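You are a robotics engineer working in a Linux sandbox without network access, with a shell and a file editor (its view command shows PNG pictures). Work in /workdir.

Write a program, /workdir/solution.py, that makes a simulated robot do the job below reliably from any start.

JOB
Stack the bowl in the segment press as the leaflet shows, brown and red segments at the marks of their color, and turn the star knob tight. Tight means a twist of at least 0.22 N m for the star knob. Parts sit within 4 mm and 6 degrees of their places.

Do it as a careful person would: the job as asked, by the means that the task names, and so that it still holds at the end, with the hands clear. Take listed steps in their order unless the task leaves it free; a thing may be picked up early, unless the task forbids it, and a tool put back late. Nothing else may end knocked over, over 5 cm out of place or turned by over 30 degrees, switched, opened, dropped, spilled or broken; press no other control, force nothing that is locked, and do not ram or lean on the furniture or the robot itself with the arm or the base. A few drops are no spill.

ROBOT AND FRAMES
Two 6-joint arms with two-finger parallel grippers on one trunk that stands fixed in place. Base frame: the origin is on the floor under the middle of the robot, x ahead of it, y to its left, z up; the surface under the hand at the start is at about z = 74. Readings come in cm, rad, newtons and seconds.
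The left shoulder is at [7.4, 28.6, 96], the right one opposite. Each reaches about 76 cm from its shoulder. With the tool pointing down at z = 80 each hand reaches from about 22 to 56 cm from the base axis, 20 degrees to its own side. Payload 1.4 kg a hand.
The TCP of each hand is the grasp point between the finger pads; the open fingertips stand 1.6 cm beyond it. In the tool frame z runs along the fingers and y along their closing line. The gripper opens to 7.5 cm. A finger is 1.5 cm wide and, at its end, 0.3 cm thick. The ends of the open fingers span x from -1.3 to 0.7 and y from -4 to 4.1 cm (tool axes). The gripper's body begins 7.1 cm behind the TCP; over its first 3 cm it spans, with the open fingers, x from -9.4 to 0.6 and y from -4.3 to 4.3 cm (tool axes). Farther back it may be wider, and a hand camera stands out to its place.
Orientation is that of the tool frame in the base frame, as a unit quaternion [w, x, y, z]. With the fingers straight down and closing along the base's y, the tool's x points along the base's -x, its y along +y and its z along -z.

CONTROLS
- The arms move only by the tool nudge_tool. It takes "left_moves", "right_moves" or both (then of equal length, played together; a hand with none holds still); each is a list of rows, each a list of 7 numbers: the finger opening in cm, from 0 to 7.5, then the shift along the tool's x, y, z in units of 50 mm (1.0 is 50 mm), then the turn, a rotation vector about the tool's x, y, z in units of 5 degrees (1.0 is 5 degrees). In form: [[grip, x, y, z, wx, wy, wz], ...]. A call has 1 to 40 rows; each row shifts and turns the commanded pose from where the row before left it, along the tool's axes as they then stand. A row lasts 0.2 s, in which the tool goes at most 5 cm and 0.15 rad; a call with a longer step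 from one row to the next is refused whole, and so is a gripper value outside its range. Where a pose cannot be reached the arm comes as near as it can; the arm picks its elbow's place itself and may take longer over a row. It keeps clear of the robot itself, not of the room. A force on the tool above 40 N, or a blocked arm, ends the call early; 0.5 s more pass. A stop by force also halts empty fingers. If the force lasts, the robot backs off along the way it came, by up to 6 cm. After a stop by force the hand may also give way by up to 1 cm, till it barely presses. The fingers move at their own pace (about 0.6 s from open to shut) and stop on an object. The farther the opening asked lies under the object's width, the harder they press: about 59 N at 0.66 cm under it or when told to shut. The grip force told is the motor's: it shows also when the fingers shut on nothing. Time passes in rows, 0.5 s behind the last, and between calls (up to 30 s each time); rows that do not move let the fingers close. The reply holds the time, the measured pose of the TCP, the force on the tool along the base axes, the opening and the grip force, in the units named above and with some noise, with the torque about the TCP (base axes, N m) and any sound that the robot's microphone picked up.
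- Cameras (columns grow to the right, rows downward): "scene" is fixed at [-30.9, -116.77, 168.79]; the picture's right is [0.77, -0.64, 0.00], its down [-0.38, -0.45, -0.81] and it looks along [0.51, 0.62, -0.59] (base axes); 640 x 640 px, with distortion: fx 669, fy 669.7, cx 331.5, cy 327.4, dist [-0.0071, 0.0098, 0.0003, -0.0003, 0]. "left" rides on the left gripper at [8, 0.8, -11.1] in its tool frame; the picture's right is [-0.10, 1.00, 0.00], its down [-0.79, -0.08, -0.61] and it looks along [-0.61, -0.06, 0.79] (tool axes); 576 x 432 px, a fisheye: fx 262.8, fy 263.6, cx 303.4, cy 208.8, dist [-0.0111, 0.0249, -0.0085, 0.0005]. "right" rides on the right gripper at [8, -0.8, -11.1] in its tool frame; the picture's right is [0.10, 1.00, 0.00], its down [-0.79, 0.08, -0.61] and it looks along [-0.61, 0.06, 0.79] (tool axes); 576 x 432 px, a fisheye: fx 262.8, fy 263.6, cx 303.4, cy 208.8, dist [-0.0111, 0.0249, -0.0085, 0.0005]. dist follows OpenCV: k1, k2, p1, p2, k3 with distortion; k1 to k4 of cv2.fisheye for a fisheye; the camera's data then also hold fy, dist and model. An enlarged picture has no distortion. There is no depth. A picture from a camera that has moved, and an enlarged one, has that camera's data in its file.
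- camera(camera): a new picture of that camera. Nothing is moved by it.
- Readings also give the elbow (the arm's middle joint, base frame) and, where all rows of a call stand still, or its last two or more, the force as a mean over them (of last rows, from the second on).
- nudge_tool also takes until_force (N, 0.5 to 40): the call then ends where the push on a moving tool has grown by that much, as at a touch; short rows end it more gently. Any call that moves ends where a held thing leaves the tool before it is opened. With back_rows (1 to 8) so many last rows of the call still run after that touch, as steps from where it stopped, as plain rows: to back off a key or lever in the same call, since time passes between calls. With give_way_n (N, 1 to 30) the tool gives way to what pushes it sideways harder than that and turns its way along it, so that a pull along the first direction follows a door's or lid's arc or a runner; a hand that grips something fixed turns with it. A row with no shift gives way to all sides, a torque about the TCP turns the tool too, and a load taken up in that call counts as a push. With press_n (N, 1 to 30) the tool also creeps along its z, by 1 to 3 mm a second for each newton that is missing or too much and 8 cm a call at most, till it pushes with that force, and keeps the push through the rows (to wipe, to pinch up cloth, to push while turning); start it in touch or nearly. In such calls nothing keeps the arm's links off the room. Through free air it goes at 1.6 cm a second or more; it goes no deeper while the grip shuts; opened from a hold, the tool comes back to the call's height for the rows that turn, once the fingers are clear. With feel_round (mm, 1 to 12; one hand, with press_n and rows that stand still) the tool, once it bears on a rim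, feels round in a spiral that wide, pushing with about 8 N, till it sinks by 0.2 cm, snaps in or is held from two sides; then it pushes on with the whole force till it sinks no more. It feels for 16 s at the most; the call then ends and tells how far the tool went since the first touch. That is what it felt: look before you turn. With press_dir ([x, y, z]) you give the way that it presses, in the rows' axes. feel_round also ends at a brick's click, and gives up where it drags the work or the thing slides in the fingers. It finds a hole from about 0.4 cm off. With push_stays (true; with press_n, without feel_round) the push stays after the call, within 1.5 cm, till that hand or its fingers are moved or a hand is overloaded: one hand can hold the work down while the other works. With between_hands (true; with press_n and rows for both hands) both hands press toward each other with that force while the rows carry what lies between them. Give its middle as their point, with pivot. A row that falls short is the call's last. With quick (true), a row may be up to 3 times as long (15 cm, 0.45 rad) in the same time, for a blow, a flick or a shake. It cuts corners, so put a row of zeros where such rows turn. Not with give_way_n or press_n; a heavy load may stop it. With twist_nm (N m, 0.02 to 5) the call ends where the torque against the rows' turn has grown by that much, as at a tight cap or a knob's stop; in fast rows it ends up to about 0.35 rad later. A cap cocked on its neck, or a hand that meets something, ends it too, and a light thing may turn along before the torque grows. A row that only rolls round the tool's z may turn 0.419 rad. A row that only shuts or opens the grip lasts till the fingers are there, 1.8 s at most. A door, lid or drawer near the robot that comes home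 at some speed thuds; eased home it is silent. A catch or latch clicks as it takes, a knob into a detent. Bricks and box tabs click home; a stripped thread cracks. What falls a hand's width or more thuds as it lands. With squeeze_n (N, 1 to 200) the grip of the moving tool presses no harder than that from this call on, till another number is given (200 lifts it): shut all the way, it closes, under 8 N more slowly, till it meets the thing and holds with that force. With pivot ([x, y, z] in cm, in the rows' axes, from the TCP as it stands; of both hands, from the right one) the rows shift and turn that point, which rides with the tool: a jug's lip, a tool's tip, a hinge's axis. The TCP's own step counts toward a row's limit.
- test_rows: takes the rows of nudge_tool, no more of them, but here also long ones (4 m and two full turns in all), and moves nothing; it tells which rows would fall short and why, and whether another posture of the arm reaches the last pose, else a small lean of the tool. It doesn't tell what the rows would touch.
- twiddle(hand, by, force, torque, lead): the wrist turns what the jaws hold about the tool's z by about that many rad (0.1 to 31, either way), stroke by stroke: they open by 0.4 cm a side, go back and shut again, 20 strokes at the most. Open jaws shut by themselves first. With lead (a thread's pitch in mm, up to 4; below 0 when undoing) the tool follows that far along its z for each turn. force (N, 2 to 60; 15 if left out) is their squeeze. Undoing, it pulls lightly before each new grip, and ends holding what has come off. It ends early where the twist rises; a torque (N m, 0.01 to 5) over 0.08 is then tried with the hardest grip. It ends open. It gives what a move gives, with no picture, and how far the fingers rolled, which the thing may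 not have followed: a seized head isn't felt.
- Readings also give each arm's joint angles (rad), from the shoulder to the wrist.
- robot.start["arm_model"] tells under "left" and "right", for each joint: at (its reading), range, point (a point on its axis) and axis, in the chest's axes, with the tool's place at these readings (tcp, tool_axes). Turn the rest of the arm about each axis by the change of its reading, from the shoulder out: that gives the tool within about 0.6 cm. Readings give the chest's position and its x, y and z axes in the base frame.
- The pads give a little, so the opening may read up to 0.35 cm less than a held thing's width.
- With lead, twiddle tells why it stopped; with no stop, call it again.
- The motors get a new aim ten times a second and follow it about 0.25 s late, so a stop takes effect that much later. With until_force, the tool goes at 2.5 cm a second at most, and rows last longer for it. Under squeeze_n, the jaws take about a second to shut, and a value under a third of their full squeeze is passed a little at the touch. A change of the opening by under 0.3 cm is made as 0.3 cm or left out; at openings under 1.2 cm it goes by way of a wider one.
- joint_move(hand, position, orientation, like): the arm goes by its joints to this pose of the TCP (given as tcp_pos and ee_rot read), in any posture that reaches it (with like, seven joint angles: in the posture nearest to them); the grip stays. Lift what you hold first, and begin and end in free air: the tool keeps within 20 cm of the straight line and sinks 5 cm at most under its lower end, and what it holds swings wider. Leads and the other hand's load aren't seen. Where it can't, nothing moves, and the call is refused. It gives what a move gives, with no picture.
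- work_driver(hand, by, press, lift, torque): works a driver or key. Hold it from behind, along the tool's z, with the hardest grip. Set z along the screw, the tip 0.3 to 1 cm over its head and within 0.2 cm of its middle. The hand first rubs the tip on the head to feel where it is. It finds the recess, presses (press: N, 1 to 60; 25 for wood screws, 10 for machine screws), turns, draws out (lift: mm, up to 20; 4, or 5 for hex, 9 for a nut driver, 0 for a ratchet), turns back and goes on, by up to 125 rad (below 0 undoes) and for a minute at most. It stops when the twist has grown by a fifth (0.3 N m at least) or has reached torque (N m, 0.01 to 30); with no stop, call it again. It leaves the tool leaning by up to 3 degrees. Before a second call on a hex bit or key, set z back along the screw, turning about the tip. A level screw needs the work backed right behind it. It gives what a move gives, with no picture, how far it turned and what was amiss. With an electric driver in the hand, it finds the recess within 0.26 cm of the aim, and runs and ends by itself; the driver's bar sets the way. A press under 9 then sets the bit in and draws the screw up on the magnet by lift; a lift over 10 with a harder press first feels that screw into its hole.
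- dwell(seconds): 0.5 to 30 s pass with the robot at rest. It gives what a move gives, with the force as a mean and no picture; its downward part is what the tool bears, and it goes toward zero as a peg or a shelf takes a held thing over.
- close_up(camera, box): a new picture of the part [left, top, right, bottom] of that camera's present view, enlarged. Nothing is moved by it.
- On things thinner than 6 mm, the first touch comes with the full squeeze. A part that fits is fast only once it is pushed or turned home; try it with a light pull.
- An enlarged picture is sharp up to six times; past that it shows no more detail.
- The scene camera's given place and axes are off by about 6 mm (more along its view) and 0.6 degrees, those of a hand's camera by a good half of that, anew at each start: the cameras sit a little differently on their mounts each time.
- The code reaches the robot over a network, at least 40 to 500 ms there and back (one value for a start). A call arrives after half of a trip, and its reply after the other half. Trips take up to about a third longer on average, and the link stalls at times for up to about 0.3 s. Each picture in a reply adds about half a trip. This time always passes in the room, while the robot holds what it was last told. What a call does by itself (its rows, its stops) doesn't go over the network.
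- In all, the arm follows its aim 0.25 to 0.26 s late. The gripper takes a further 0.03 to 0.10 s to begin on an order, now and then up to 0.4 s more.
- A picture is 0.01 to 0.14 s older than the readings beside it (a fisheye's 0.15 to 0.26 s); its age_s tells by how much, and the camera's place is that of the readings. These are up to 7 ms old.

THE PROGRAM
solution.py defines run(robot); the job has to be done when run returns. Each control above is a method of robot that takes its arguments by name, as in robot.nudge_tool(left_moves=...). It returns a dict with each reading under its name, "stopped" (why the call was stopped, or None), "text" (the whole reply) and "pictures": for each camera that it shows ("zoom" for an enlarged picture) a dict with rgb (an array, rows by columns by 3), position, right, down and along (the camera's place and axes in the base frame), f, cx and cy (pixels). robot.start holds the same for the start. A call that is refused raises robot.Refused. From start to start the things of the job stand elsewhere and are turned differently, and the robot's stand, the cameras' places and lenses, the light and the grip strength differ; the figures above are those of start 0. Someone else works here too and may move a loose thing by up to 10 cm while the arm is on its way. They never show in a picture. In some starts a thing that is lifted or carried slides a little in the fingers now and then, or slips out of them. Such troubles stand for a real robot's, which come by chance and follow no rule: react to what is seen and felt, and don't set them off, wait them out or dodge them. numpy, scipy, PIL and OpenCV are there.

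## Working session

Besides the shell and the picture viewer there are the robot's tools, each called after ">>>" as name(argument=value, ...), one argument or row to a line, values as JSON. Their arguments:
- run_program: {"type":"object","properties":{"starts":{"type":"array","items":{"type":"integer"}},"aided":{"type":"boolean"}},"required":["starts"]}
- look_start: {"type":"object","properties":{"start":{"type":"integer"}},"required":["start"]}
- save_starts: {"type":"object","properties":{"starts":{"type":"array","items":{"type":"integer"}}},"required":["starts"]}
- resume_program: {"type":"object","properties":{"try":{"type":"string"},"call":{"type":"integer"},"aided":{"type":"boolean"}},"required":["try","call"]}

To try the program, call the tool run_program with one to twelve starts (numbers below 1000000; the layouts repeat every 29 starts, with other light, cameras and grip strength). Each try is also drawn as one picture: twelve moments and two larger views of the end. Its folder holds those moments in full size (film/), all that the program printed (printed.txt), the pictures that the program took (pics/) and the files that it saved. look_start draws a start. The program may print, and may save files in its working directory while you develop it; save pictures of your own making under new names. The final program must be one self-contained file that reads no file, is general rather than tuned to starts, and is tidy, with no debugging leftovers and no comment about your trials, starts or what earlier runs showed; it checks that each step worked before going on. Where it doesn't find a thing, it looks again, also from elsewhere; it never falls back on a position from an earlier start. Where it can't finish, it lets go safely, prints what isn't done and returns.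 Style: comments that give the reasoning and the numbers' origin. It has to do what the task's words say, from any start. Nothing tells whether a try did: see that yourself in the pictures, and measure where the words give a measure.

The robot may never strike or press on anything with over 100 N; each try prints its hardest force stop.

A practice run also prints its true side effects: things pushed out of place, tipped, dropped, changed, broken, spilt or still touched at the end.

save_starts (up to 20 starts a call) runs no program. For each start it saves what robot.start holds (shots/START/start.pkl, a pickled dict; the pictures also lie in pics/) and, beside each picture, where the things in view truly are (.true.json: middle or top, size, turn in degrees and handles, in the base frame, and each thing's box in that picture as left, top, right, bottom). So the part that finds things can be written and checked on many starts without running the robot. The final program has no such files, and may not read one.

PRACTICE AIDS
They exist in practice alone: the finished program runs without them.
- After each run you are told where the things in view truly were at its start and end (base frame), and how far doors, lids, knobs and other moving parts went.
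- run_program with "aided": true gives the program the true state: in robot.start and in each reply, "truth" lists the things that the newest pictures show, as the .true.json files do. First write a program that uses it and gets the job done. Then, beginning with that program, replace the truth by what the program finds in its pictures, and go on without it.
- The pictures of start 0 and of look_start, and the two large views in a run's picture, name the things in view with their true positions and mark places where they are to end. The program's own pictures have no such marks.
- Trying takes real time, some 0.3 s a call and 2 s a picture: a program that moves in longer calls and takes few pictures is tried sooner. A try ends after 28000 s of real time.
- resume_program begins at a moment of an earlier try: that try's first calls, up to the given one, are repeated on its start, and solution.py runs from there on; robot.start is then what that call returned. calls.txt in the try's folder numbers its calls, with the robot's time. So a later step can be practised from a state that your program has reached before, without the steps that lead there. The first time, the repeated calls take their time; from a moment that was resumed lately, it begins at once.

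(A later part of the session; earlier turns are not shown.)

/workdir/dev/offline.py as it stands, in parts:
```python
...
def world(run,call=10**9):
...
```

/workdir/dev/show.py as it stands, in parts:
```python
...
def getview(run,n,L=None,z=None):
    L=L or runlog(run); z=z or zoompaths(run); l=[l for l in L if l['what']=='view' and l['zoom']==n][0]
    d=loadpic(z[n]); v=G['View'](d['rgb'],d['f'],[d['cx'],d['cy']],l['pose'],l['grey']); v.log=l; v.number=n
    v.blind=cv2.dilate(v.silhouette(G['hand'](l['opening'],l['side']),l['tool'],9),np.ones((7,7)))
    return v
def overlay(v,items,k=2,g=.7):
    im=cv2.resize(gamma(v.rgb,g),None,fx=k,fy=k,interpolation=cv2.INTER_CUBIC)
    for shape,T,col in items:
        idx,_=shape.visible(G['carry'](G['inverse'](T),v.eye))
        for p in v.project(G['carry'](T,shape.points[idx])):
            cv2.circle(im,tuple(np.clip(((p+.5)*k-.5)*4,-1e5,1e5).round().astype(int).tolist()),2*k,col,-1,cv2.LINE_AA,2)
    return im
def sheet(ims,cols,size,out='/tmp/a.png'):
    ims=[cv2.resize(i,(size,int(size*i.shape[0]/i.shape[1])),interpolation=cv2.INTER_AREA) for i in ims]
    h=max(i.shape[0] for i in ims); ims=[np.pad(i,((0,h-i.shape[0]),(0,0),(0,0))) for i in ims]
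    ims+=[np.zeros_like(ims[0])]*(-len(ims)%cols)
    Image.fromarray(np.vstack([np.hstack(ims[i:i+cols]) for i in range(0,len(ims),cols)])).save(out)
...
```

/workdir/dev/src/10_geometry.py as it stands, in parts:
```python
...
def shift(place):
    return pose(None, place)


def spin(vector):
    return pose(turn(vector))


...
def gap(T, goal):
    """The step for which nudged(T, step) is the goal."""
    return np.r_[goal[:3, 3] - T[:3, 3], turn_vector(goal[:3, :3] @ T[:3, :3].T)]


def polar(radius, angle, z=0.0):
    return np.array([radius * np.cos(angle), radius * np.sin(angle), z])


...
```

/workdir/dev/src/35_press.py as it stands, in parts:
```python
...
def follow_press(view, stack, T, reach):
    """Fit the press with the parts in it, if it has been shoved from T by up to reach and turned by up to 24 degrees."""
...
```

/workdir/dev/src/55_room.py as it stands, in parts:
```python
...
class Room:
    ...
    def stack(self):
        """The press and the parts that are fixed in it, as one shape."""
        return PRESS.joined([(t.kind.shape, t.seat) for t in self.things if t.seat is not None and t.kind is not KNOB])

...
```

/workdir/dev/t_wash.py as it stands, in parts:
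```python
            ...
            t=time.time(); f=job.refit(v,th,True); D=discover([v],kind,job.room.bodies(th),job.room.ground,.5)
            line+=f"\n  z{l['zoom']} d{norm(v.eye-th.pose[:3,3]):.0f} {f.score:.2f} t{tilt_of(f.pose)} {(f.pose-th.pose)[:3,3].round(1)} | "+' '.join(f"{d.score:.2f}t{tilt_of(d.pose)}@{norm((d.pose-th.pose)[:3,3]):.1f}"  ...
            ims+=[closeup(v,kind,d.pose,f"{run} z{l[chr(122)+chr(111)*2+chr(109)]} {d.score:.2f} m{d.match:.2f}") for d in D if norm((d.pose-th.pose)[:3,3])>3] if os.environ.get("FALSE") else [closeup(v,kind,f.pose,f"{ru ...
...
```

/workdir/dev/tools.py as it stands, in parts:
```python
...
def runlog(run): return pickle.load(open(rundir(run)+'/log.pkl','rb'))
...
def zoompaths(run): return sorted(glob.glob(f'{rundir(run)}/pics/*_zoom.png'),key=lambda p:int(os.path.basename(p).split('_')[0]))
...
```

```bash
cd /workdir/dev; cat src/60_plan.py; cat show.py; cat t_left.py t_refit.py t_plans.py resume.py
```

```text
# ---------------------------------------------------------------------------------------------
# Planning grips. A part may have to be put down on its way, to be turned over or to change hands.
# ---------------------------------------------------------------------------------------------
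ANGLES = 72  # directions from which the fingers come, round the closing line
CARRY_COST = 10


class Seat:
    """A place in the press. A part arrives at the height arrival over it, and is last aimed at the height gate."""

    def __init__(self, kind, bottom, radius=0.0, angle=0.0, rim=ROD_TOP):
        self.kind, self.thing = kind, None
        self.spurned = []  # the tool's poses in attempts that failed
        self.pose = spin(Z * angle) @ shift([radius, 0, bottom + kind.half])
        self.gate = rim - bottom + 0.35
        self.play = 0.15 if kind in RINGS else 0.05
        self.arrival = HOVER if radius else ROD_TOP - bottom + 1.6


@functools.lru_cache(maxsize=None)
def grips_of(kind, pinch):
    """The tool's poses in the part's frame by way round and angle, and whether only the pads touch it there."""
    point, closing = np.array(pinch.point), np.array(pinch.closing)
    first = unit(np.cross(closing, np.cross(-Z if abs(closing[2]) < 0.9 else X, closing)))
    grips, fair = np.zeros((2, ANGLES, 4, 4)), np.zeros((2, ANGLES), bool)
    for side, angle in np.ndindex(2, ANGLES):
        y, z = closing * (1 - 2 * side), turn(closing * angle * 2 * np.pi / ANGLES) @ first
        grips[side, angle] = grip = pose(np.array([np.cross(y, z), y, z]).T, point + (pinch.depth - TIP) * z)
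        fair[side, angle] = all(apart((hand(pinch.width + wider, "left"), grip), (kind.solids, FIXED), 1) > 0.05
                                for wider in (0.3, 1.8))
    return grips, fair


def skewed(pinch):
    """Pinches that meet the faces 13 degrees askew. They hold well enough to bring a part to a better place."""
    closing = np.array(pinch.closing)
    across = np.cross(closing, Z if abs(closing[2]) < 0.9 else X)
    return [pinch._replace(closing=tuple(turn(13 * DEG * axis) @ closing), width=pinch.width + 0.4, cost=pinch.cost + 6)
            for axis in (across, -across, np.cross(across, closing), np.cross(closing, across))]


def approach(kind, T, tool):
    """The shift from a grip to where the fingers are clear of the part: upward, but along the pads."""
    way = unit(Z - tool[2, 1] * tool[:3, 1])
    top = (carry(T, kind.shape.corners) @ way).max()
    return way * max(HOVER, top - carry(tool, Z * TIP) @ way + 2.0)


def posture_costs(arms, tools, lift, floor):
    """What speaks against each tool pose, for each arm: lean, and joints near their ends there or a lift higher."""
    costs = np.full((len(arms), *tools.shape[:-2]), np.inf, np.float32)
    extremes = np.array([[-0.47, 0, TIP], [0.62, 0, TIP], [-9.4, 0, -5.5], [9.8, 0, -11], [8.2, 0, -9.3]])
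    lowest = (tools[..., 2, :3] @ extremes.T).min(-1) + tools[..., 2, 3]
    fair = (tools[..., 2, 2] < -np.cos(63 * DEG)) & (lowest > floor + 0.1)
    low = tools[fair]
    lean = np.arccos(np.minimum(-low[:, 2, 2], 1))
    for arm, cost in zip(arms, costs):
        if len(low) and np.linalg.norm(low[:, :2, 3] - arm.foot[:2], axis=1).min() < 74:
            leeway = arm.leeway(arm.joints_for(np.array([low, shift(Z * lift) @ low]))).min(0)
            strain = 2.5 * (lean / (30 * DEG)) ** 2 + 4 * np.maximum(1 - leeway / 0.25, 0)
            cost[fair] = np.where(leeway > 0.06, strain, np.inf)
    return costs


def hook_for(room, arm, ring):
    """A tool pose with the shut fingertips in a ring's hole, the deeper the better, and a free pull toward the arm.

    A ring that leans on the board's edge comes level as it is drawn up, so the pull then sinks.
    """
    kind, centre, obstacles = ring.kind, ring.pose[:3, 3], room.obstacles(ring)
    outward, axis = np.arctan2(*(centre - arm.foot)[1::-1]), ring.pose[:3, 2] / ring.pose[2, 2]
    rim = centre[2] + kind.half + axis @ polar(0.7 * kind.radius, outward)  # the top of the near wall

    def is_free(pull):
        return room.ground.level(centre + 1.5 * pull) < rim - kind.half and all(
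            apart((kind.solids, shift(share * pull) @ ring.pose), body, 1) > 0.5
            for share in (0.3, 0.65, 1) for body in room.bodies(ring))

    def is_clear(tool, way, bodies):
        joints = arm.joints_for(np.array([shift(share * way) @ tool for share in np.linspace(0, 1, 5)]))
        return arm.leeway(joints).min() > 0.05 and all(room.clearance(arm, q, 0, bodies, 0.3) >= 0.3 for q in joints)

    pulls = list(filter(is_free, (-polar(9, outward + swing * DEG) for swing in (0, 20, -20, 40, -40))))
    for depth, lean, roll, beyond, pull in itertools.product(
            (1.3, 1.0, 0.7), range(30, 61, 3), (90, -90, 45, -45, 0), np.arange(-3, 2.1, 0.5), pulls):
        R = turn(Z * outward) @ turn(-Y * lean * DEG) @ turn(Z * roll * DEG) @ DOWN
        tool = pose(R, centre * [1, 1, 0] - beyond * unit(pull) + Z * (rim - depth) - R @ (TIP * Z))
        way = pull + Z * min(room.ground.level(centre + pull) + 0.9 + depth - rim, 0)
        if is_clear(tool, Z * HOVER, [ring.body] + obstacles) and is_clear(tool, way, obstacles):
            return tool, way
    return None, None


class Plan:
    """The first carry on the cheapest way of a thing to one of some seats; its cost is infinite if there is none.

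    Places are where it lies, the seats, and rests on free spots. Postures are costed for all of them at once; the
    slower test for collisions is made only along the way that seems best, until a way passes.
    effort 0 allows one carry only, 1 detours, 2 also skewed pinches and less room round the fingers, and 3 the
    pinches that give a poor hold.
    held is the plan by which the thing has been picked up already; with aside, it has to be put down first.
    """

    def __init__(self, room, thing, seats, effort, held=None, aside=False):
        self.room, self.thing, self.seats, self.effort, kind = room, thing, seats, effort, thing.kind
        self.obstacles, self.first = room.obstacles(thing), 1 + len(seats)
        self.pinches = [pinch for pinch in kind.pinches if pinch.cost < 10 or effort == 3]
        self.pinches += [other for pinch in self.pinches for other in skewed(pinch) if effort > 1 and pinch.cost < 6]
        if held:
            self.pinches.append(held.pinch._replace(point=tuple(carry(held.grip, Z * (TIP - held.pinch.depth))),
                                                    closing=tuple(held.grip[:3, 1])))
        grips, fair = map(np.array, zip(*(grips_of(kind, pinch) for pinch in self.pinches)))
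        self.grips = kind.symmetries @ grips[:, :, :, None]
        stands = [shift(spot) @ T for spot in room.free_spots(thing, 13 if effort == 1 else 8)
                  for T in orientations(kind, False, kind.stands)[::1 + (kind.folds == 1)]] if effort else []
        self.places = np.array([thing.pose] + [room.press @ seat.pose for seat in seats] + stands)
        lifts = [room.lift(thing)] + [seat.arrival for seat in seats] + [HOVER] * len(stands)
        costs = np.stack([posture_costs(room.arms, T @ self.grips, lift, BOARD if number else TABLE)
                          for number, (T, lift) in enumerate(zip(self.places, lifts))], 1)
        if kind in (SPIDER, DISC, WASHER):  # a leaning hand cocks them on the rod, and its camera misses the press
            costs[:, 1:self.first] *= 4
        fair[-1] |= bool(held)
        costs += np.where(fair, np.array([pinch.cost / 2 for pinch in self.pinches])[:, None, None], np.inf)[..., None]
        for end in (thing.pose, room.press):  # short carries are better
            costs[:, self.first:].T[...] += 0.02 * np.linalg.norm((self.places - end)[self.first:, :2, 3], axis=1)[:, None]
        unfit = [pinch.cost >= 6 for pinch in self.pinches]  # for going into the press
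        costs[:, 1:self.first, unfit[:-1] + [aside] if held else unfit] = np.inf
        for place, spurned in enumerate([thing.spurned] + [seat.spurned for seat in seats]):
            tools = self.places[place] @ self.grips
            for T in spurned:
                alike = tools[..., :3, 1] @ T[:3, 1]
                costs[:, place, ((alike if place else np.abs(alike)) > 0.9) & (tools[..., :3, 2] @ T[:3, 2] > 0.9)] += 5
        if kind is KNOB:  # it is turned in the grip in which it arrives
            costs[:, 1:self.first, self.grips[..., 2, 2] > -0.995] = np.inf
        passed = set()
        if held:
            angle = int((grips[-1, 0, :, :3, 2] @ held.grip[:3, 2]).argmax())
            station = room.arms.index(held.arm), 0, len(self.pinches) - 1, 0, angle, 0
            costs[:, 0], costs[:, 1:self.first, -1, :, np.arange(ANGLES) != angle] = np.inf, np.inf
            costs[station] = 0
            passed.add(station)
        self.cost = np.inf
        self.choose(costs, passed)

    def choose(self, costs, passed):
        least = costs.min(-1)
        for _ in range(150):
            cost, stations = self.cheapest(least)
            stations = [(*station, int(costs[station].argmin())) for station in stations]
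            doubtful = [station for station in stations if station not in passed]
            for arm, place, pinch, side, angle, symmetry in doubtful:
                # Neighbours of a grip that fails are likely to be tried next, so they are tested right away.
                for step in sorted(range(-4, 5), key=abs):
                    station = arm, place, pinch, side, (angle + step) % ANGLES, symmetry
                    if station not in passed and costs[station] < np.inf:
                        if self.fits(station):
                            passed.add(station)
                            break
                        costs[station] = np.inf
                        least[station[:-1]] = costs[station[:-1]].min()
            if all(station in passed for station in stations):
                break
        if stations and all(station in passed for station in stations):
            pick, put = stations[:2]
            self.stations = stations
            self.cost, self.arm, self.pinch = cost, self.room.arms[pick[0]], self.pinches[pick[2]]
            self.grip, self.seat = self.grips[pick[2:]], self.seat_at(put[1])
            self.tool = self.places[put[1]] @ self.grips[put[2:]]  # where the part is to be let go
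            self.target = self.tool @ inverse(self.grip)

    def cheapest(self, least):
        """The least total cost, and the stations on that way: (arm, place, pinch, way round, angle)."""
        first, slack = self.first, self.thing.kind.slack * ANGLES // 360
        tilts = np.arange(-slack, slack + 1)
        puts = least.copy()
        for tilt in tilts:
            np.minimum(puts[:, first:], np.roll(least[:, first:], -tilt, -1) + 0.4 * abs(int(tilt)), puts[:, first:])
        to_go = np.full(len(self.places), np.inf, np.float32)
        for _ in range(4 if len(self.places) > first else 1):
            to_go[0], to_go[1:first] = np.inf, 0
            onward = puts + to_go[:, None, None, None]
            totals = least + onward.min(1, keepdims=True)
            to_go = CARRY_COST + totals.min((0, 2, 3, 4))
        place, stations = 0, []
        while to_go[0] < np.inf and not 0 < place < first:
            arm, pinch, side, angle = map(int, np.unravel_index(totals[:, place].argmin(), totals[:, place].shape))
            stations.append((arm, place, pinch, side, angle))
            place = int(onward[arm, :, pinch, side, angle].argmin())
            if place >= first:
                angles = (angle + tilts) % ANGLES
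                angle = int(angles[(least[arm, place, pinch, side, angles] + 0.4 * np.abs(tilts)).argmin()])
            stations.append((arm, place, pinch, side, angle))
        return float(to_go[0]), stations

    def seat_at(self, place):
        return self.seats[place - 1] if 0 < place < self.first else None

    def fits(self, station):
        arm, place, pinch = station[:3]
        return self.is_clear(self.room.arms[arm], self.places[place], self.grips[station[2:]],
                             self.pinches[pinch].width, self.seat_at(place))

    def spare(self, seat=None):
        """How much wider than the part the fingers open, and how far they keep from other things."""
        return (0.7, 0.08) if seat or self.effort > 1 else (1.8, 0.27)

    def is_clear(self, arm, T, grip, width, seat=None):
        """Whether the open hand can come to a grip of the part at T, and leave it."""
        tool, (wider, margin) = T @ grip, self.spare(seat)
        away = Z * seat.arrival if seat else approach(self.thing.kind, T, tool)
        guard = 1.6 if seat and self.effort < 2 else 0.6  # feeling for a seat takes room
        for share in np.linspace(0, 1, int(norm(away) / 2) + 1):
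            q, need = arm.joints_for(shift(share * away) @ tool), margin + 0.02 * share * norm(away)
            if arm.leeway(q) < 0.04 or \
                    self.room.clearance(arm, q, width + wider, self.obstacles, 1, None, need, guard) < need:
                return False
        return True
"""python3 show.py RUN cols size [raw] [crop=x0,y0,x1,y1] z1 z2 .. -> /tmp/a.png with the logged fits drawn"""
import sys; sys.path.insert(0,'/workdir/dev')
from tools import *
G={}; loadsrc(G)
KINDS={k.name:k for k in G['STOCK']}
def getview(run,n,L=None,z=None):
    L=L or runlog(run); z=z or zoompaths(run); l=[l for l in L if l['what']=='view' and l['zoom']==n][0]
    d=loadpic(z[n]); v=G['View'](d['rgb'],d['f'],[d['cx'],d['cy']],l['pose'],l['grey']); v.log=l; v.number=n
    v.blind=cv2.dilate(v.silhouette(G['hand'](l['opening'],l['side']),l['tool'],9),np.ones((7,7)))
    return v
def overlay(v,items,k=2,g=.7):
    im=cv2.resize(gamma(v.rgb,g),None,fx=k,fy=k,interpolation=cv2.INTER_CUBIC)
    for shape,T,col in items:
        idx,_=shape.visible(G['carry'](G['inverse'](T),v.eye))
        for p in v.project(G['carry'](T,shape.points[idx])):
            cv2.circle(im,tuple(np.clip(((p+.5)*k-.5)*4,-1e5,1e5).round().astype(int).tolist()),2*k,col,-1,cv2.LINE_AA,2)
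    return im
def sheet(ims,cols,size,out='/tmp/a.png'):
    ims=[cv2.resize(i,(size,int(size*i.shape[0]/i.shape[1])),interpolation=cv2.INTER_AREA) for i in ims]
    h=max(i.shape[0] for i in ims); ims=[np.pad(i,((0,h-i.shape[0]),(0,0),(0,0))) for i in ims]
    ims+=[np.zeros_like(ims[0])]*(-len(ims)%cols)
    Image.fromarray(np.vstack([np.hstack(ims[i:i+cols]) for i in range(0,len(ims),cols)])).save(out)
if __name__=='__main__':
    run,cols,size=sys.argv[1],int(sys.argv[2]),int(sys.argv[3]); L=runlog(run); z=zoompaths(run); ims=[]; raw=False; crop=None
    for a in sys.argv[4:]:
        if a in('raw','fit'): raw=a=='raw'; continue
        if a.startswith('crop='): crop=[int(x) for x in a[5:].split(',')] if a[5:] else None; continue
        n=int(a); v=getview(run,n,L,z)
        items=[] if raw else [((G['PRESS'] if f['kind']=='press' else KINDS[f['kind']].shape),v.pose@f['pose'],{'press':(0,255,255),'held':(255,0,255)}.get(f['tag'],(0,255,0))) for f in L if f['what']=='fit' and f['zoom']==n and f['pose'] is not None]
        k=2 if not crop else 3
        im=overlay(v,items,k)
        if crop: im=np.ascontiguousarray(im[crop[1]*k:crop[3]*k,crop[0]*k:crop[2]*k])
        cv2.putText(im,a,(8,40),0,1.3,(255,255,0),3); ims.append(im)
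    sheet(ims,cols,size)
"""python3 t_left.py RUN..: constrained and free fits of each part that was let go in the press"""
from offline import *
import re
np.set_printoptions(suppress=True,linewidth=200,precision=1)
for run in sys.argv[1:]:
    L=runlog(run); z=zoompaths(run); call=None; out=[]
    for line in open(rundir(run)+'/trace.txt'):
        m=re.search(r'PLAN \[call (\d+)\] (\w+ ?\w*) \[(.*?)\]',line)
        if m: call,name,p=int(m.group(1)),m.group(2),np.array(m.group(3).split(),float)
        m=re.search(r'z(\d+) LEFT',line)
        if not m: continue
        n=int(m.group(1)); job=world(run,call); room=job.room; v=getview(run,n,L,z)
        fs=[f for f in L if f['what']=='fit' and f['zoom']==n]; f=[f for f in fs if f['tag']=='left'][0]; pf=[f for f in fs if f['tag']=='press']
        if not pf: continue
        v.pose=v.pose.copy(); room.move_press(v.pose@pf[-1]['pose']); T0=v.pose@f['pose']; kind=KINDS[f['kind']]
        thing=min((t for t in room.things if t.kind is kind and t.pose is not None and t.seat is None),key=lambda t:norm(t.pose[:3,3]-p))
        seat=min((s for st in job.steps for s in st if s.kind is kind),key=lambda s:norm((room.press@s.pose-T0)[:3,3]))
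        thing.pose=T0; job.see_press=lambda *a:room.press
        T=kind.like(room.press@seat.pose,T0); others=room.bodies(thing)
        fit=fit_edges(v,kind.shape,T,[0.08,0.08,0.03+0.1*(seat.gate>2.5 or kind in RINGS),0.01,0.01,0.03],6,others)
        tilt=0.55/kind.radius
        loose=max((fit_edges(v,kind.shape,nudged(T,np.r_[0,0,.4,polar(tilt,w)]),[.25,.25,.25,.6*tilt,.6*tilt,.08],8,others) for w in POCKETS[::3]),key=lambda f:f.match)
        e=gap(loose.pose,T); off=norm(e[:3])>.32 or norm(e[3:])>4.8*DEG
        if off and loose.match>fit.match+.02: out.append(f'{n}:{kind.name[:9]} {fit.match:.2f}->{loose.match:.2f} {e*G["MM"]}')
    print(run,*out,sep='\n   ',flush=True)
"""python3 t_refit.py RUN z:call .. : redo the target's refit from the state at that call"""
from offline import *
np.set_printoptions(suppress=True,linewidth=200,precision=2)
run=sys.argv[1]; L=runlog(run); z=zoompaths(run); ims=[]
for a in sys.argv[2:]:
    n,call=map(int,a.split(':')); job=world(run,call); v=getview(run,n,L,z)
    f=[f for f in L if f['what']=='fit' and f['zoom']==n and f['tag']=='rest'][0]; T=v.pose@f['pose']
    t=min((t for t in job.room.things if t.kind.name==f['kind'] and t.pose is not None),key=lambda t:norm(t.pose[:3,3]-T[:3,3]))
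    fit=job.refit(v,t,True); print(n,'was',t.pose[:3,3],-t.pose[2,:3],'old',round(f['score'],2),-T[2,:3],'new',round(fit.score,2),fit.pose[:3,3],-fit.pose[2,:3])
    ims.append(closeup(v,t.kind,fit.pose,f'{n} {fit.score:.2f}',4))
sheet(ims,5,240)
"""python3 t_plans.py RUN..: first-carry plans for each part, with the earlier steps' parts seated"""
from offline import *
import time
def lean(T): return round(float(np.degrees(np.arccos(min(1,-T[2,2])))))
only=[a[5:].split(',') for a in sys.argv[1:] if a.startswith('only=')]
for run in [a for a in sys.argv[1:] if '=' not in a]:
    job=world(run,states(run)[0]); room=job.room; out=[]; t0=time.time()
    for step in job.steps:
        while any(s.thing is None for s in step):
            seats=[s for s in step if s.thing is None]
            wanted=[t for t in room.things if t.seat is None and any(s.kind is t.kind for s in seats)]
            live=[t for t in wanted if not t.lost]
            skip=only and not any(w in wanted[0].kind.name for w in only[0])
            p=None if skip else job.best_plan(live,seats)
            t=p.thing if p else wanted[0]; tag=t.kind.name[0]+t.kind.name.split()[-1][0]
            if p:
                if p.effort or p.cost>17: out.append(f'{tag}:e{p.effort} c{p.cost:.0f} l{lean(t.pose@p.grip)} p{p.pinches.index(p.pinch)}')
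            elif not skip:
                h=''
                if t.kind in RINGS and not t.lost:
                    arm=job.nearest_arm(t.pose[:3,3]); t1=time.time(); tool,pull=hook_for(room,arm,t)
                    h=f' r{norm((t.pose[:3,3]-arm.foot)[:2]):.1f} hook '+('NONE' if tool is None else f'l{lean(tool)} z{carry(tool,Z*TIP)[2]:.1f} {pull.round(1)} {time.time()-t1:.0f}s')
                out.append(f'**{tag}:{"LOST" if t.lost else "NOPLAN"}{h}**')
            s=[s for s in seats if s.kind is t.kind][0]; s.thing=t; t.seat=s.pose; t.pose=room.press@s.pose; t.lost=False
    print(run,' | '.join(out),f'{time.time()-t0:.0f}s',flush=True)
"""python3 resume.py RUN CALL -> res_data.py (put before hook.py in build)"""
import sys,zlib; from tools import *
d=rundir(sys.argv[1]); call=int(sys.argv[2]); s=pickle.load(open(d+'/start.pkl','rb'))
for p in s['pictures'].values(): p['rgb']=np.zeros_like(p['rgb'])
s.pop('truth',None); s['pictures']={k:dict(p,rgb=np.zeros(p['rgb'].shape,np.uint8)) for k,p in s['pictures'].items()}
z=lambda b:repr(zlib.compress(b,9))
open('/workdir/dev/res_data.py','w').write(f"import zlib\nRESUME=dict(state=zlib.decompress({z(open(f'{d}/state_{call}.pkl','rb').read())}),start=zlib.decompress({z(pickle.dumps(s))}),call={call})\n")
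print(os.path.basename(d),call,os.path.getsize('/workdir/dev/res_data.py'))
```

```bash
cd /workdir/dev; cat src/30_view.py; grep -n "" ../runs/025_start75/trace.txt | sed -n '/call 760/,+60p' | cut -c1-170
```

```text
# ---------------------------------------------------------------------------------------------
# Pictures, and fitting a shape's edges to them.
# ---------------------------------------------------------------------------------------------
def camera_pose(picture):
    axes = np.array([picture["right"], picture["down"], picture["along"]]).T
    return pose(Rotation.from_matrix(axes).as_matrix(), picture["position"])


# Each material's colours lie along a line in (ln R/G, ln G/B), with the grey of the board at zero.
HUES = {"grey": (-0.02, -0.02, 0.04, 0.03), "green": (-0.22, 0.18, -0.14, 0.22), "maple": (0.05, 0.19, 0.26, 0.5),
        "walnut": (0.19, 0.1, 0.41, 0.35), "padauk": (0.58, 0.12, 1.0, 0.38), "orange": (0.56, 0.48, 0.83, 1.2),
        "yellow": (0.12, 0.85, 0.25, 1.5)}


def hue_table():
    grid = np.stack(np.mgrid[:256, :256], -1) / 100 - 0.6
    distances = []
    for line in HUES.values():
        start, span = np.array(line[:2]), np.subtract(line[2:], line[:2])
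        share = np.clip((grid - start) @ span / (span @ span), 0, 1)
        distances.append(np.linalg.norm(grid - start - share[..., None] * span, axis=-1))
    return np.argmin(distances, 0)


HUE_TABLE = hue_table()


def chroma(rgb, grey):
    logs = np.log((rgb + np.float32(4)) / np.asarray(grey, np.float32))
    return logs[..., :2] - logs[..., 1:]


class View:
    """A square picture free of distortion, with the pose of its camera and a mask of what the hand hides."""

    def __init__(self, rgb, f, centre, camera, grey):
        self.rgb, self.f, self.centre, self.pose, self.grey = rgb, float(f), np.array(centre, float), camera, grey
        self.size = rgb.shape[0]
        self.blind = np.zeros(rgb.shape[:2], np.uint8)
        self.maps = {}

    def smooth(self):
        return cv2.GaussianBlur(self.rgb.astype(np.float32), (0, 0), 1.2)

    def slopes(self):
        """Slopes relative to the brightness around, so that a contrast is the same in light and in shade
        (the 14 keeps the grain in black down), split into brightness and two colour parts."""
        around = cv2.blur(cv2.blur(self.smooth, (13, 13)), (13, 13)) + 14
        mix = np.array([[1 / 3, 1 / 3, 1 / 3], [1.3, -1.3, 0], [0, 1.3, -1.3]], np.float32)
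        return [cv2.transform(cv2.Sobel(self.smooth, -1, *order, scale=1 / 8) / around, mix)
                for order in ((1, 0), (0, 1))]

    def hues(self):
        index = np.clip((chroma(self.smooth, self.grey) + 0.6) * 100, 0, 255).astype(np.uint8)
        return HUE_TABLE[index[..., 0], index[..., 1]]

    def mask(self, colour):
        return self.hues == list(HUES).index(colour)

    def edge_map(self, sector, width):
        """From 0 to 1, whether an edge with one of eight directions passes within about width pixels."""
        if (sector, width) not in self.maps:
            nx, ny = float(np.cos(sector * np.pi / 8)), float(np.sin(sector * np.pi / 8))
            dx, dy = self.slopes
            power = np.maximum(np.square(dx * nx + dy * ny).sum(-1) - 2 * np.square(dy * nx - dx * ny).sum(-1), 0)
            strength = np.where(self.blind > 0, 0.3, power / (power + 0.03 ** 2)).astype(np.float32)
            self.maps[sector, width] = cv2.blur(cv2.dilate(strength, np.ones((width, width))), (width, width))
        return self.maps[sector, width]

    def towards(self, point, radius, scale):
        """The view of a camera in the same place that looks straight at a point, at scale pixels per cm."""
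        size, distance = int(2 * radius * scale) + 1, norm(point - self.eye)
        camera = pose(turn_onto(self.pose[:3, 2], unit(point - self.eye)) @ self.pose[:3, :3], self.eye)
        part = View(np.zeros((size, size, 3)), scale * distance, [size // 2] * 2, camera, self.grey)
        pixels = self.project(self.eye + 10 * part.rays(np.stack(np.mgrid[:size, :size][::-1], -1)))
        shrink = self.scale(point) / scale
        source = cv2.GaussianBlur(self.rgb, (0, 0), 0.4 * shrink) if shrink > 1.5 else self.rgb
        part.rgb = cv2.remap(source, pixels.astype(np.float32), None, cv2.INTER_LINEAR, None, cv2.BORDER_REPLICATE)
        part.blind = (~self.shows(pixels, 1)).astype(np.uint8)
        return part

    @property
    def eye(self):
        return self.pose[:3, 3]

    def project(self, points):
        local = (np.asarray(points, float) - self.eye) @ self.pose[:3, :3]
        return self.centre + self.f * local[..., :2] / np.maximum(local[..., 2:], 0.5)

    def rays(self, pixels):
        flat = (np.asarray(pixels, float) - self.centre) / self.f
        return unit(np.concatenate([flat, np.ones_like(flat[..., :1])], -1)) @ self.pose[:3, :3].T

    def on_level(self, pixels, z):
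        rays = self.rays(pixels)
        return self.eye + rays * ((z - self.eye[2]) / rays[..., 2:])

    def scale(self, point):
        """Pixels per cm at a point."""
        return self.f / max((point - self.eye) @ self.pose[:3, 2], 0.5)

    def shows(self, pixels, border=3):
        inside = ((pixels > border) & (pixels < self.size - 1 - border)).all(-1)
        index = np.clip(pixels, 0, self.size - 1).astype(int)
        return inside & (self.blind[index[..., 1], index[..., 0]] == 0)

    def silhouette(self, solids, T, first=None):
        """A mask of the solids, or of the first so many of them."""
        mask = np.zeros((self.size, self.size), np.uint8)
        for corners in solids.corners[:first]:
            pixels = np.clip(self.project(carry(T, corners)), -4000, 4000)
            cv2.fillConvexPoly(mask, cv2.convexHull(np.round(pixels * 4).astype(np.int32)), 1, shift=2)
        return mask

    def contrast(self, pixels, normals):
        """How strong an edge with that normal is at those pixels; crossing edges count against it."""
        where = pixels.astype(np.float32)
        dx, dy = (cv2.remap(s, where, None, cv2.INTER_LINEAR) for s in self.slopes)
        nx, ny = normals[..., :1].astype(np.float32), normals[..., 1:].astype(np.float32)
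        across, along = dx * nx + dy * ny, dy * nx - dx * ny
        return np.sqrt(np.maximum((across ** 2).sum(-1) - 2 * (along ** 2).sum(-1), 0))


class Outline:
    """The edge points of a posed shape that a view shows, with their normals in the picture."""

    def __init__(self, view, shape, T, hiders=(), most=700):
        index, outer = shape.visible(carry(inverse(T), view.eye))
        keep = view.shows(view.project(carry(T, shape.points[index])))
        for solids, where in hiders:
            back = inverse(where)
            keep &= ~solids.hides(carry(back @ T, shape.points[index]), carry(back, view.eye), 0.03)
        stride = int(keep.sum()) // most + 1
        self.index, self.outer = index[keep][::stride], outer[keep][::stride]
        self.points = carry(T, shape.points[self.index])
        self.pixels = view.project(self.points)
        along = shape.along[self.index] @ T[:3, :3].T
        self.normals = unit(view.project(self.points + 0.01 * along) - self.pixels)[:, ::-1] * [1, -1]
        # The points of an edge that runs along the line of sight crowd together, so they count for less.
        self.weights = np.linalg.norm(np.cross(along, unit(self.points - view.eye)), axis=1) + 0.01
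        self.view, self.origin = view, T[:3, 3]

    def __len__(self):
        return len(self.index)

    def jacobian(self):
        """How far each point moves along its normal for a step of the shape (see nudged)."""
        view = self.view
        local = (self.points - view.eye) @ view.pose[:3, :3]
        outward = -(self.normals * local[:, :2]).sum(1) / local[:, 2]
        push = (view.f / local[:, 2:] * np.c_[self.normals, outward]) @ view.pose[:3, :3].T
        return np.c_[push, np.cross(self.points - self.origin, push)]

    def edges(self, reach):
        """The picture's edges on each normal: their offsets in pixels, and weights from 0 to 1."""
        offsets = np.arange(-reach - 1, reach + 2)
        pixels = self.pixels[:, None] + offsets[None, :, None] * self.normals[:, None]
        along = 2.0 * (self.normals[:, ::-1] * [1, -1])[:, None]
        strength = sum(self.view.contrast(pixels + k * along, self.normals[:, None]) for k in (-1, 0, 1)) / 3
        before, here, after = strength[:, :-2], strength[:, 1:-1], strength[:, 2:]
        peak = (here > before) & (here >= after) & self.view.shows(pixels[:, 1:-1])
        fine = 0.5 * (before - after) / np.minimum(before - 2 * here + after, -1e-6)
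        # After the blur, a step of 10 % in tone rises by 0.025 a pixel; grain stays under half of that.
        return offsets[1:-1] + np.clip(fine, -0.5, 0.5), peak * here ** 2 / (here ** 2 + 0.02 ** 2) * (here > 0.006)


class Fit:
    """A pose found in a picture. match is the share of the visible edge points that lie on an edge."""

    def __init__(self, T, match=0.0, count=0, information=None):
        self.pose, self.match, self.count, self.information = T, match, count, information
        self.score = 0.0


def fit_edges(view, shape, guess, spread, reach=8, hiders=(), prior=None):
    """Pull a shape's edges onto the picture's, first softly from reach pixels away, then sharply.

    spread (six values, as a step) tells how far the pose may be from prior, which is guess unless given.
    """
    T, prior = guess, guess if prior is None else prior
    stiffness = np.diag(1 / np.square(spread)) if np.ndim(spread) == 1 else np.linalg.inv(spread)
    widths = np.geomspace(max(reach / 2, 1.2), 0.9, 3 if reach < 8 else 4)
    for width in widths:
        outline = Outline(view, shape, T, hiders)
        if len(outline) < 12:
            return Fit(guess)
        offsets, weights = outline.edges(int(2.5 * width) + 2)
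        J, step, pull = outline.jacobian(), np.zeros(6), gap(T, prior)
        # Neighbouring points share their errors, so all of them count as 40 independent ones at the most.
        share = min(1.0, 40 / len(outline)) / width ** 2
        for _ in range(8):
            near = weights * np.exp(-0.5 * ((offsets - (J @ step)[:, None]) / width) ** 2)
            total = near.sum(1)
            target = (near * offsets).sum(1) / np.maximum(total, 1e-9)
            trust = share * outline.weights * total / (total + 0.25)
            information = J.T @ (trust[:, None] * J)
            step = np.linalg.solve(information + stiffness, J.T @ (trust * target) + stiffness @ pull)
        T = nudged(T, step)
    hits = (weights * (np.abs(offsets - (J @ step)[:, None]) < 1.6)).max(1)
    # One long edge fits almost anywhere, so the direction that fits worst counts as well.
    ways = np.round(np.arctan2(*outline.normals.T) / (np.pi / 4)) % 4
    shares = [outline.weights * (ways == way) / outline.weights.sum() for way in range(4)]
    worst = min(hits @ share / share.sum() for share in shares if share.sum() > 0.1)
    return Fit(T, float(0.6 * hits @ sum(shares) + 0.4 * worst), len(outline), information)


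def edge_scores(outline, shifts, width):
    """The share of an outline that lies on the picture's edges, for each shift in pixels (of all or each point)."""
    sectors = np.round(np.arctan2(outline.normals[:, 1], outline.normals[:, 0]) / (np.pi / 8)).astype(int) % 8
    pixels = (outline.pixels[:, None] + shifts).astype(np.float32)
    scores = np.zeros(pixels.shape[1])
    for sector in np.unique(sectors):
        where = pixels[sectors == sector]
        scores += cv2.remap(outline.view.edge_map(sector, width), where, None, cv2.INTER_NEAREST).sum(0)
    return scores / max(len(outline), 1)


def square_grid(reach, step):
    line = step * np.arange(-(reach // step), reach // step + 1)
    return np.stack(np.meshgrid(line, line), -1).reshape(-1, 2)


def swung(view, T, pixels):
    """T moved across the line of sight by so many pixels."""
    centre = view.project(T[:3, 3])
    return pose(T[:3, :3], view.eye + view.rays(centre + pixels) * norm(T[:3, 3] - view.eye))


def slide_onto_edges(view, shape, guess, reach, hiders=(), tries=3):
    """Poses within reach cm across the line of sight at which the shape's edges fit best."""
    pixel_reach = reach * view.scale(guess[:3, 3])
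    step = max(2, int(pixel_reach / 25))
    shifts = square_grid(pixel_reach, step)
    scores = edge_scores(Outline(view, shape, guess, hiders, most=220), shifts, step // 2 * 2 + 3)
    found = []
    for _ in range(tries):
        best = shifts[scores.argmax()]
        scores[np.linalg.norm(shifts - best, axis=1) < max(8, pixel_reach / 6)] = -1
        found.append(swung(view, guess, best))
    return found
388:1079.1 z300 PLAN [call 760] spider [53.1 13.5 79. ] t0 lean 40 pinch 1 left -> seat 60 effort 0 lean 40 cost 21 cpu 74 wall 1449
389:1093.2 z301    refit TARGET spider [53.1 13.5 79. ] 0.85 [-1.3 -0.6  0.9  0.1  0.3  0.6]
390:1101.0 z302    held 0.83 274 [-0.7 -0.1  0.1 -0.1  0.4  0.2] open 0.55
391:1108.6 z305 gate [ 0.8 -3.4 -4.7 -1.  -0.5  0.2]
392:1110.1 z306 gate [-0.4 -1.9 -6.  -0.2 -0.6 -0.5]
393:1111.8 z307 gate [ 0.3  0.6 -3.9  0.6 -0.6  0.1]
394:1113.2 z308 gate [ 0.3  0.1 -1.2  0.2 -0.3  0.8]
395:1115.7 z308   step [ -0.2  -0.1 -12.    0.4  -0.3   0.1] [  5.5 -10.2   1.6]
396:1116.9 z308   step [ -1.6   1.4 -12.2   0.7  -0.1   0.1] [  6.5 -13.1   3.1]
397:1116.9 z309   stall [  -1.7    0.4 -127.6    0.7   -0.    -0.1] [-2.2  0.5  0. ]
398:1119.3 z309   step [  0.2   1.1 -11.9   0.9  -0.5   0.2] [  5.6 -11.3   0.9]
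399:1119.3 z310   stall [   1.     1.6 -127.2    1.    -0.6    0.3] [-1.   2.6  0. ]
400:1121.8 z310   step [ -0.2  -1.4 -13.5   0.6  -0.1   0.4] [  5.  -10.7   0.9]
401:1121.8 z311   stall [  -0.3   -2.5 -129.1    0.5   -0.     0.2] [-1.4 -0.7  0. ]
402:1124.3 z311   step [  0.5   0.9 -12.6   1.1  -0.4   0.6] [  6.8 -15.3   2.7]
403:1124.3 z312   stall [   1.2    1.3 -127.9    1.2   -0.4    0.8] [0.2 1.1 0. ]
404:1124.3 z313 down [  1.1   1.6 -12.4   1.2  -0.4   0.8]
405:1126.2 z314    held 0.9 274 [ 0.7  0.  -1.3  0.2 -0.3  0. ] open 0.55
406:1127.8 z315 gate [-2.1 -2.1 -7.  -0.4 -0.3 -0.5]
407:1129.5 z316 gate [ 1.2 -0.3 -5.9 -0.2 -1.   0.1]
408:1131.2 z317 gate [ 0.3 -1.  -4.2 -0.5 -0.9 -0.1]
409:1132.6 z318 gate [ 0.4 -0.9 -4.1 -0.5 -0.9 -0.1]
410:1134.1 z319 gate [ 1.  -1.1  5.2 -1.2 -1.3 -0.2]
411:1135.5 z320 gate [-0.2  0.2  2.5 -0.9 -1.1 -0.3]
412:1138.4 z320   step [ 0.5 -0.8 -8.   0.4 -0.1 -0.3] [  7.7 -15.3   3. ]
413:1139.6 z320   step [ 0.1 -0.6 -7.2  0.6 -0.  -0.3] [  6.9 -14.1   3.1]
414:1139.6 z321   stall [   0.4   -1.  -122.2    0.5   -0.    -0.3] [ 0.5 -1.3  0. ]
415:1141.1 z321   step [ 0.4 -0.4 -6.8  0.5 -0.  -0.2] [ 4.5 -8.8  0.9]
416:1141.1 z322   stall [   0.3   -0.7 -122.4    0.5    0.    -0.3] [ 0.9 -2.2  0. ]
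417:1142.6 z322   step [ 0.6 -0.2 -4.5  0.5  0.  -0.2] [  6.9 -13.    2.7]
418:1143.8 z322   step [ 0.3 -0.7 -2.7  0.3  0.2  0.1] [  6.1 -12.8   2.3]
419:1145.0 z322   step [ 0.2 -0.4 -1.7  0.4  0.4  0.2] [  7.2 -14.6   3.3]
420:1147.6 z322   step [ 0.2 -0.3 -1.4  0.2  0.4  0.4] [-6.4 11.7 -1.6]
421:1147.6 z323   stall [   0.3   -0.5 -117.1    0.3    0.4    0.4] [ 0.5 -0.9  0. ]
422:1147.6 z324 down [ 0.3 -0.4 -1.5  0.3  0.4  0.4]
423:1152.7 z325    held 0.84 270 [ 2.   0.   2.9 -0.6  8.6  0.5] open 0.55
424:1152.7 z325    PRESS NOT SEEN
425:1152.7 z325 seat [ -23.1   25.7 -113.4    4.4    3.5   -2.1] [-6.3  5.2 22.9]
426:1152.7 z325    !! nudge_tool stops so far: 1, the hardest at 52 N stopped in row 1 (left hand): the force on the tool passed its limit at 52 N (the readings are from 
427:1157.6 z326    PRESS NOT SEEN
428:1157.6 z326 LEFT spider [ 0.2 -0.1  0.2 -0.3  0.  -2. ] 0.2 380
429:1166.3 z327    PRESS NOT SEEN
430:1166.3 z327 LEFT spider [-0.5 -0.4  0.3  0.2  0.  -0.9] 0.14 365
431:1177.5 z328    PRESS NOT SEEN
432:1177.5 z328 LEFT spider [-0.2 -0.2 -0.2  0.1  0.1  0.4] 0.13 434
433:1180.2 z329    PRESS NOT SEEN
434:1180.2 z329 LEFT spider [ 0.2 -0.4  0.6  0.   0.1  0.4] 0.11 359
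435:1180.2 z329 HUNT spider [ 39.2 -20.2  82.3] False
436:1235.6 z344   -> [ 41.6 -23.   82.2]
437:1235.6 z344 PLAN [call 830] spider [ 41.6 -23.   82.2] t0 lean 10 pinch 1 right -> seat 60 effort 0 lean 10 cost 11 cpu 86 wall 1617
438:1241.0 z345    refit TARGET spider [ 41.6 -23.   82.2] 0.63 [-0.3  1.   1.6  0.2 -0.1 -0.1]
439:1251.0 z346    held 0.76 316 [ 0.4 -0.   0.3  0.1  0.1 -0.1] open 0.55
440:1252.6 z347    PRESS NOT SEEN
441:1273.5 z353    held 0.79 316 [ 0.   0.  -0.1  0.1 -0.1 -0. ] open 0.55
442:1276.8 z354    PRESS NOT SEEN
443:1301.3 z360    held 0.73 316 [ 0.   0.   0.1  0.   0.2 -0. ] open 0.55
444:1306.3 z361    PRESS NOT SEEN
445:1329.9 z367    held 0.75 316 [-0.  -0.   0.  -0.1 -0.  -0. ] open 0.55
446:1334.2 z368    PRESS NOT SEEN
447:1360.6 z374    held 0.7 314 [ 0.3 -0.1  2.3  0.1 -3.6  0. ] open 0.55
448:1367.3 z375    PRESS NOT SEEN
```

```bash
cd /workdir/dev; cat > t_follow.py <<'E'
"""python3 t_follow.py RUN call reach z..: follow_press from the state at that call; see_press too"""
from offline import *
import time
np.set_printoptions(suppress=True,linewidth=200,precision=2)
run,call,reach=sys.argv[1],int(sys.argv[2]),float(sys.argv[3]); L=runlog(run); z=zoompaths(run); ims=[]
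job=world(run,call); room=job.room; rng=np.random.default_rng(0)
pert=[a for a in sys.argv[4:] if a.startswith('pert')]
for n in [int(a) for a in sys.argv[4:] if a.isdigit()]:
    v=getview(run,n,L,z); t=time.time()
    T=room.press
    if pert: T=shift(polar(reach*.7,rng.uniform(0,7)))@T@spin(Z*rng.uniform(-.35,.35))
    fit=follow_press(v,room.stack(),T,reach)
    print(n,round(fit.match,2),fit.count,gap(room.press,fit.pose)*[1,1,1,57,57,57],f'{time.time()-t:.1f}s')
    im=overlay(v,[(room.stack(),fit.pose,(0,255,255))],2); cv2.putText(im,f'{n} {fit.match:.2f}',(8,40),0,1.3,(255,255,0),3); ims.append(im)
sheet(ims,4,400)
E
python3 t_follow.py 25_75 830 14 348 349 350 351 352 501 326 327 328 329
```

```text
348 0.46 572 [ 2.65 -2.68 -0.13 -0.17 -0.05  7.03] 1.4s
349 0.43 588 [ 2.57 -2.76 -0.18 -0.17  0.    7.05] 1.4s
350 0.48 637 [ 2.55 -2.56 -0.12  0.29  0.09  6.88] 1.4s
351 0.47 659 [ 2.54 -2.73 -0.23 -0.23 -0.23  7.21] 1.4s
352 0.46 651 [ 2.65 -2.72 -0.12 -0.2   0.08  6.94] 1.4s
501 0.75 572 [ 2.57 -2.72 -0.17  0.16  0.01  6.97] 1.5s
326 0.65 526 [ 2.58 -2.78  0.07  0.    0.1   7.18] 1.3s
327 0.74 654 [ 2.33 -2.81 -0.06 -0.22  0.21  7.01] 1.5s
328 0.69 608 [ 2.36 -2.66 -0.04 -0.03 -0.31  6.9 ] 1.4s
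329 0.75 583 [ 2.33 -2.83 -0.04  0.23  0.04  6.96] 1.5s
```

```bash
cd /workdir/dev; for r in 79 82 83 66; do echo == $r; grep -E "HUNT|  ->|PLAN.*(disc|washer|knob|ring)|NOT SEEN" ../runs/025_start$r/trace.txt | cut -c1-150; done
```

```text
== 79
 407.4 z125   -> left -> [33.4 13.1] t10 effort 1 lean 10
 491.4 z142   -> left -> [33.5 13. ] t15 effort 1 lean 15
 999.2 z286   -> right -> seat 60 effort 0 lean 25
1029.6 z298 PLAN [call 734] walnut ring [ 37.1 -40.2  76.7] t1 lean 1 pinch 0 right -> seat 0 effort 0 lean 0 cost 10 cpu 80 wall 1465
1074.2 z309 PLAN [call 765] maple ring [ 43.8 -62.7  77.2] t0 lean 10 pinch 0 right -> seat 0 effort 0 lean 10 cost 11 cpu 82 wall 1521
1115.5 z320 PLAN [call 796] padauk ring [ 64.1 -56.9  76.8] t1 lean 46 pinch 4 right -> seat 0 effort 0 lean 45 cost 22 cpu 86 wall 1574
1162.4 z332 PLAN [call 828] base disc [ 61.4 -41.   77.3] t1 lean 20 pinch 0 right -> seat 0 effort 0 lean 20 cost 15 cpu 88 wall 1638
1223.7 z347 PLAN [call 870] washer [ 27.1 -52.7  76. ] t41 lean 22 pinch 0 right -> seat 0 effort 0 lean 20 cost 12 cpu 91 wall 1726
1271.9 z361 PLAN [call 907] star knob [ 21.2 -65.4  75.5] t0 lean 35 pinch 1 right -> [39.3 -3.6] t80 effort 2 lean 45 cost 58 cpu 101 wall 1789
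1322.8 z366 PLAN [call 926] star knob [38.8 -3.3 77.9] t90 lean 15 pinch 1 left -> [39.4 -3.5] t57 effort 2 lean 18 cost 30 cpu 111 wall 1837
1376.0 z370 PLAN [call 943] star knob [38.9 -2.3 76.5] t0 lean 0 pinch 0 right -> seat 0 effort 0 lean 0 cost 10 cpu 113 wall 1874
1389.7 z371 PLAN [call 946] star knob [39.5 -2.7 77.2] t47 lean 42 pinch 1 right -> seat 0 effort 0 lean 5 cost 17 cpu 114 wall 1882
1577.8 z427   -> False
1598.2 z427 HUNT star knob [ 36.3 -21.5  93.1] False
1648.2 z436   -> [ 58.7 -19.7  77.2]
1648.2 z436 PLAN [call 1078] star knob [ 58.7 -19.7  77.2] t90 lean 19 pinch 5 right -> [33.3  2.5] t57 effort 2 lean 27 cost 37 cpu 162 wall 2280
1689.1 z440 PLAN [call 1113] star knob [33.3  2.1 76.8] t47 lean 42 pinch 1 right -> seat 0 effort 0 lean 5 cost 17 cpu 166 wall 2317
== 82
 297.6 z57   -> left -> [41.1 12.1] t20 effort 1 lean 15
 451.9 z80   -> right -> [39.5 12.1] t5 effort 1 lean 20
 742.9 z171   -> right -> [ 41.6 -52.4] t5 effort 1 lean 15
1038.8 z249   -> left -> [39.7 -3. ] t20 effort 1 lean 15
1150.3 z275   -> left -> [45.7 -2.9] t20 effort 1 lean 15
1310.8 z324 PLAN [call 824] walnut ring [ 42.2 -39.6  76.7] t0 lean 0 pinch 0 right -> seat 0 effort 0 lean 0 cost 10 cpu 91 wall 1710
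1366.5 z335 PLAN [call 856] maple ring [ 49.7 -63.2  76.5] t12 lean 18 pinch 0 right -> seat 0 effort 0 lean 30 cost 13 cpu 93 wall 1766
1462.0 z349 PLAN [call 888] padauk ring [ 70.  -42.   76.7] t1 lean 46 pinch 4 right -> seat 0 effort 0 lean 45 cost 24 cpu 119 wall 1884
1484.9 z350 HUNT padauk ring [ 69.3 -41.9  81. ] False
1490.0 z351   -> [ 70.  -43.3  76.7]
1490.0 z351 PLAN [call 909] padauk ring [ 70.  -43.3  76.7] t0 lean 45 pinch 4 right -> seat 0 effort 0 lean 45 cost 24 cpu 121 wall 1908
1528.2 z361 PLAN [call 938] base disc [ 67.1 -14.8  77.2] t0 lean 40 pinch 0 right -> seat 0 effort 0 lean 40 cost 21 cpu 123 wall 1961
1551.3 z364    PRESS NOT SEEN
1590.8 z373    PRESS NOT SEEN
1594.8 z375    PRESS NOT SEEN
1596.5 z376    PRESS NOT SEEN
1598.2 z377    PRESS NOT SEEN
1599.8 z378    PRESS NOT SEEN
1608.4 z380    PRESS NOT SEEN
1613.9 z381    PRESS NOT SEEN
1618.0 z382    PRESS NOT SEEN
1618.0 z382 PLAN [call 991] washer [ 33.9 -54.9  76.2] t1 lean 4 pinch 0 right -> seat 0 effort 0 lean 5 cost 10 cpu 127 wall 2108
1625.6 z383 PLAN [call 993] washer [ 33.7 -55.2  76.2] t38 lean 19 pinch 0 right -> seat 0 effort 0 lean 20 cost 12 cpu 128 wall 2112
1629.2 z384 PLAN [call 995] washer [ 34.  -54.9  76.3] t1 lean 4 pinch 0 right -> seat 0 effort 0 lean 5 cost 10 cpu 128 wall 2115
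1632.9 z385 PLAN [call 997] washer [ 33.6 -55.2  75.7] t24 lean 11 pinch 0 right -> seat 0 effort 0 lean 15 cost 11 cpu 129 wall 2118
1641.3 z386 PLAN [call 999] washer [ 34.  -55.   76.2] t1 lean 4 pinch 0 right -> seat 0 effort 0 lean 5 cost 10 cpu 129 wall 2122
1684.5 z400 PLAN [call 1034] star knob [ 34.9 -62.3  77. ] t1 lean 5 pinch 0 right -> seat 0 effort 0 lean 5 cost 11 cpu 132 wall 2172
== 83
 423.8 z142   -> right -> [ 47.3 -17.7] t0 effort 1 lean 5
 850.2 z253   -> right -> [ 47.3 -19.2] t0 effort 1 lean 0
1169.9 z336 PLAN [call 839] walnut ring [ 31.9 -39.8  76.6] t1 lean 1 pinch 0 right -> seat 0 effort 0 lean 0 cost 10 cpu 94 wall 1645
1190.1 z338 HUNT walnut ring [ 32.5 -38.2  95.3] False
1194.2 z339   -> [ 41.2 -39.8  77.3]
1194.2 z339 PLAN [call 853] walnut ring [ 41.2 -39.8  77.3] t4 lean 4 pinch 0 right -> seat 0 effort 0 lean 0 cost 10 cpu 95 wall 1667
1235.0 z355 PLAN [call 893] maple ring [ 39.6 -55.3  76.4] t1 lean 9 pinch 0 right -> seat 0 effort 0 lean 10 cost 11 cpu 98 wall 1733
1310.3 z368 PLAN [call 923] padauk ring [ 58.  -58.   76.6] t1 lean 30 pinch 3 right -> seat 0 effort 0 lean 30 cost 16 cpu 112 wall 1836
1323.1 z370   -> right -> seat 0 effort 0 lean 30
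1351.7 z382 PLAN [call 967] base disc [ 49.7 -35.6  77. ] t0 lean 5 pinch 0 right -> seat 0 effort 0 lean 5 cost 10 cpu 115 wall 1893
1394.7 z394 PLAN [call 1002] washer [ 25.1 -52.6  76.4] t0 lean 0 pinch 0 right -> seat 0 effort 0 lean 0 cost 10 cpu 116 wall 1952
1436.4 z408 PLAN [call 1037] star knob [ 25.2 -65.1  75.5] t7 lean 5 pinch 0 right -> seat 0 effort 0 lean 5 cost 10 cpu 119 wall 2001
== 66
 981.5 z222   -> right -> [42.7  3.7] t0 effort 1 lean 5
1044.5 z236   -> right -> [41.1 -2.2] t20 effort 1 lean 15
1525.1 z380 HUNT spider [ 47.7 -20.8  82.3] False
1537.7 z381   -> [ 47.5 -20.8  82.5]
1593.6 z394 PLAN [call 1007] walnut ring [ 46.3 -40.3  76.7] t0 lean 0 pinch 0 right -> seat 0 effort 0 lean 0 cost 10 cpu 107 wall 2123
1642.3 z406 PLAN [call 1040] maple ring [ 54.4 -62.3  76.9] t0 lean 25 pinch 0 right -> seat 0 effort 0 lean 25 cost 13 cpu 109 wall 2173
1763.8 z424 PLAN [call 1077] padauk ring [ 65.2 -56.   76.8] t0 lean 45 pinch 4 right -> seat 0 effort 0 lean 45 cost 22 cpu 144 wall 2322
1807.2 z434 PLAN [call 1117] base disc [ 64.9 -42.6  77.3] t0 lean 35 pinch 0 right -> seat 0 effort 0 lean 35 cost 17 cpu 146 wall 2373
1839.9 z443    PRESS NOT SEEN
1858.5 z449 PLAN [call 1156] washer [ 41.7 -51.6  76.4] t1 lean 10 pinch 0 right -> seat 0 effort 0 lean 10 cost 11 cpu 148 wall 2448
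1970.7 z491 PLAN [call 1249] star knob [ 37.6 -61.8  77.1] t0 lean 5 pinch 0 right -> seat 0 effort 0 lean 5 cost 12 cpu 158 wall 2584
```

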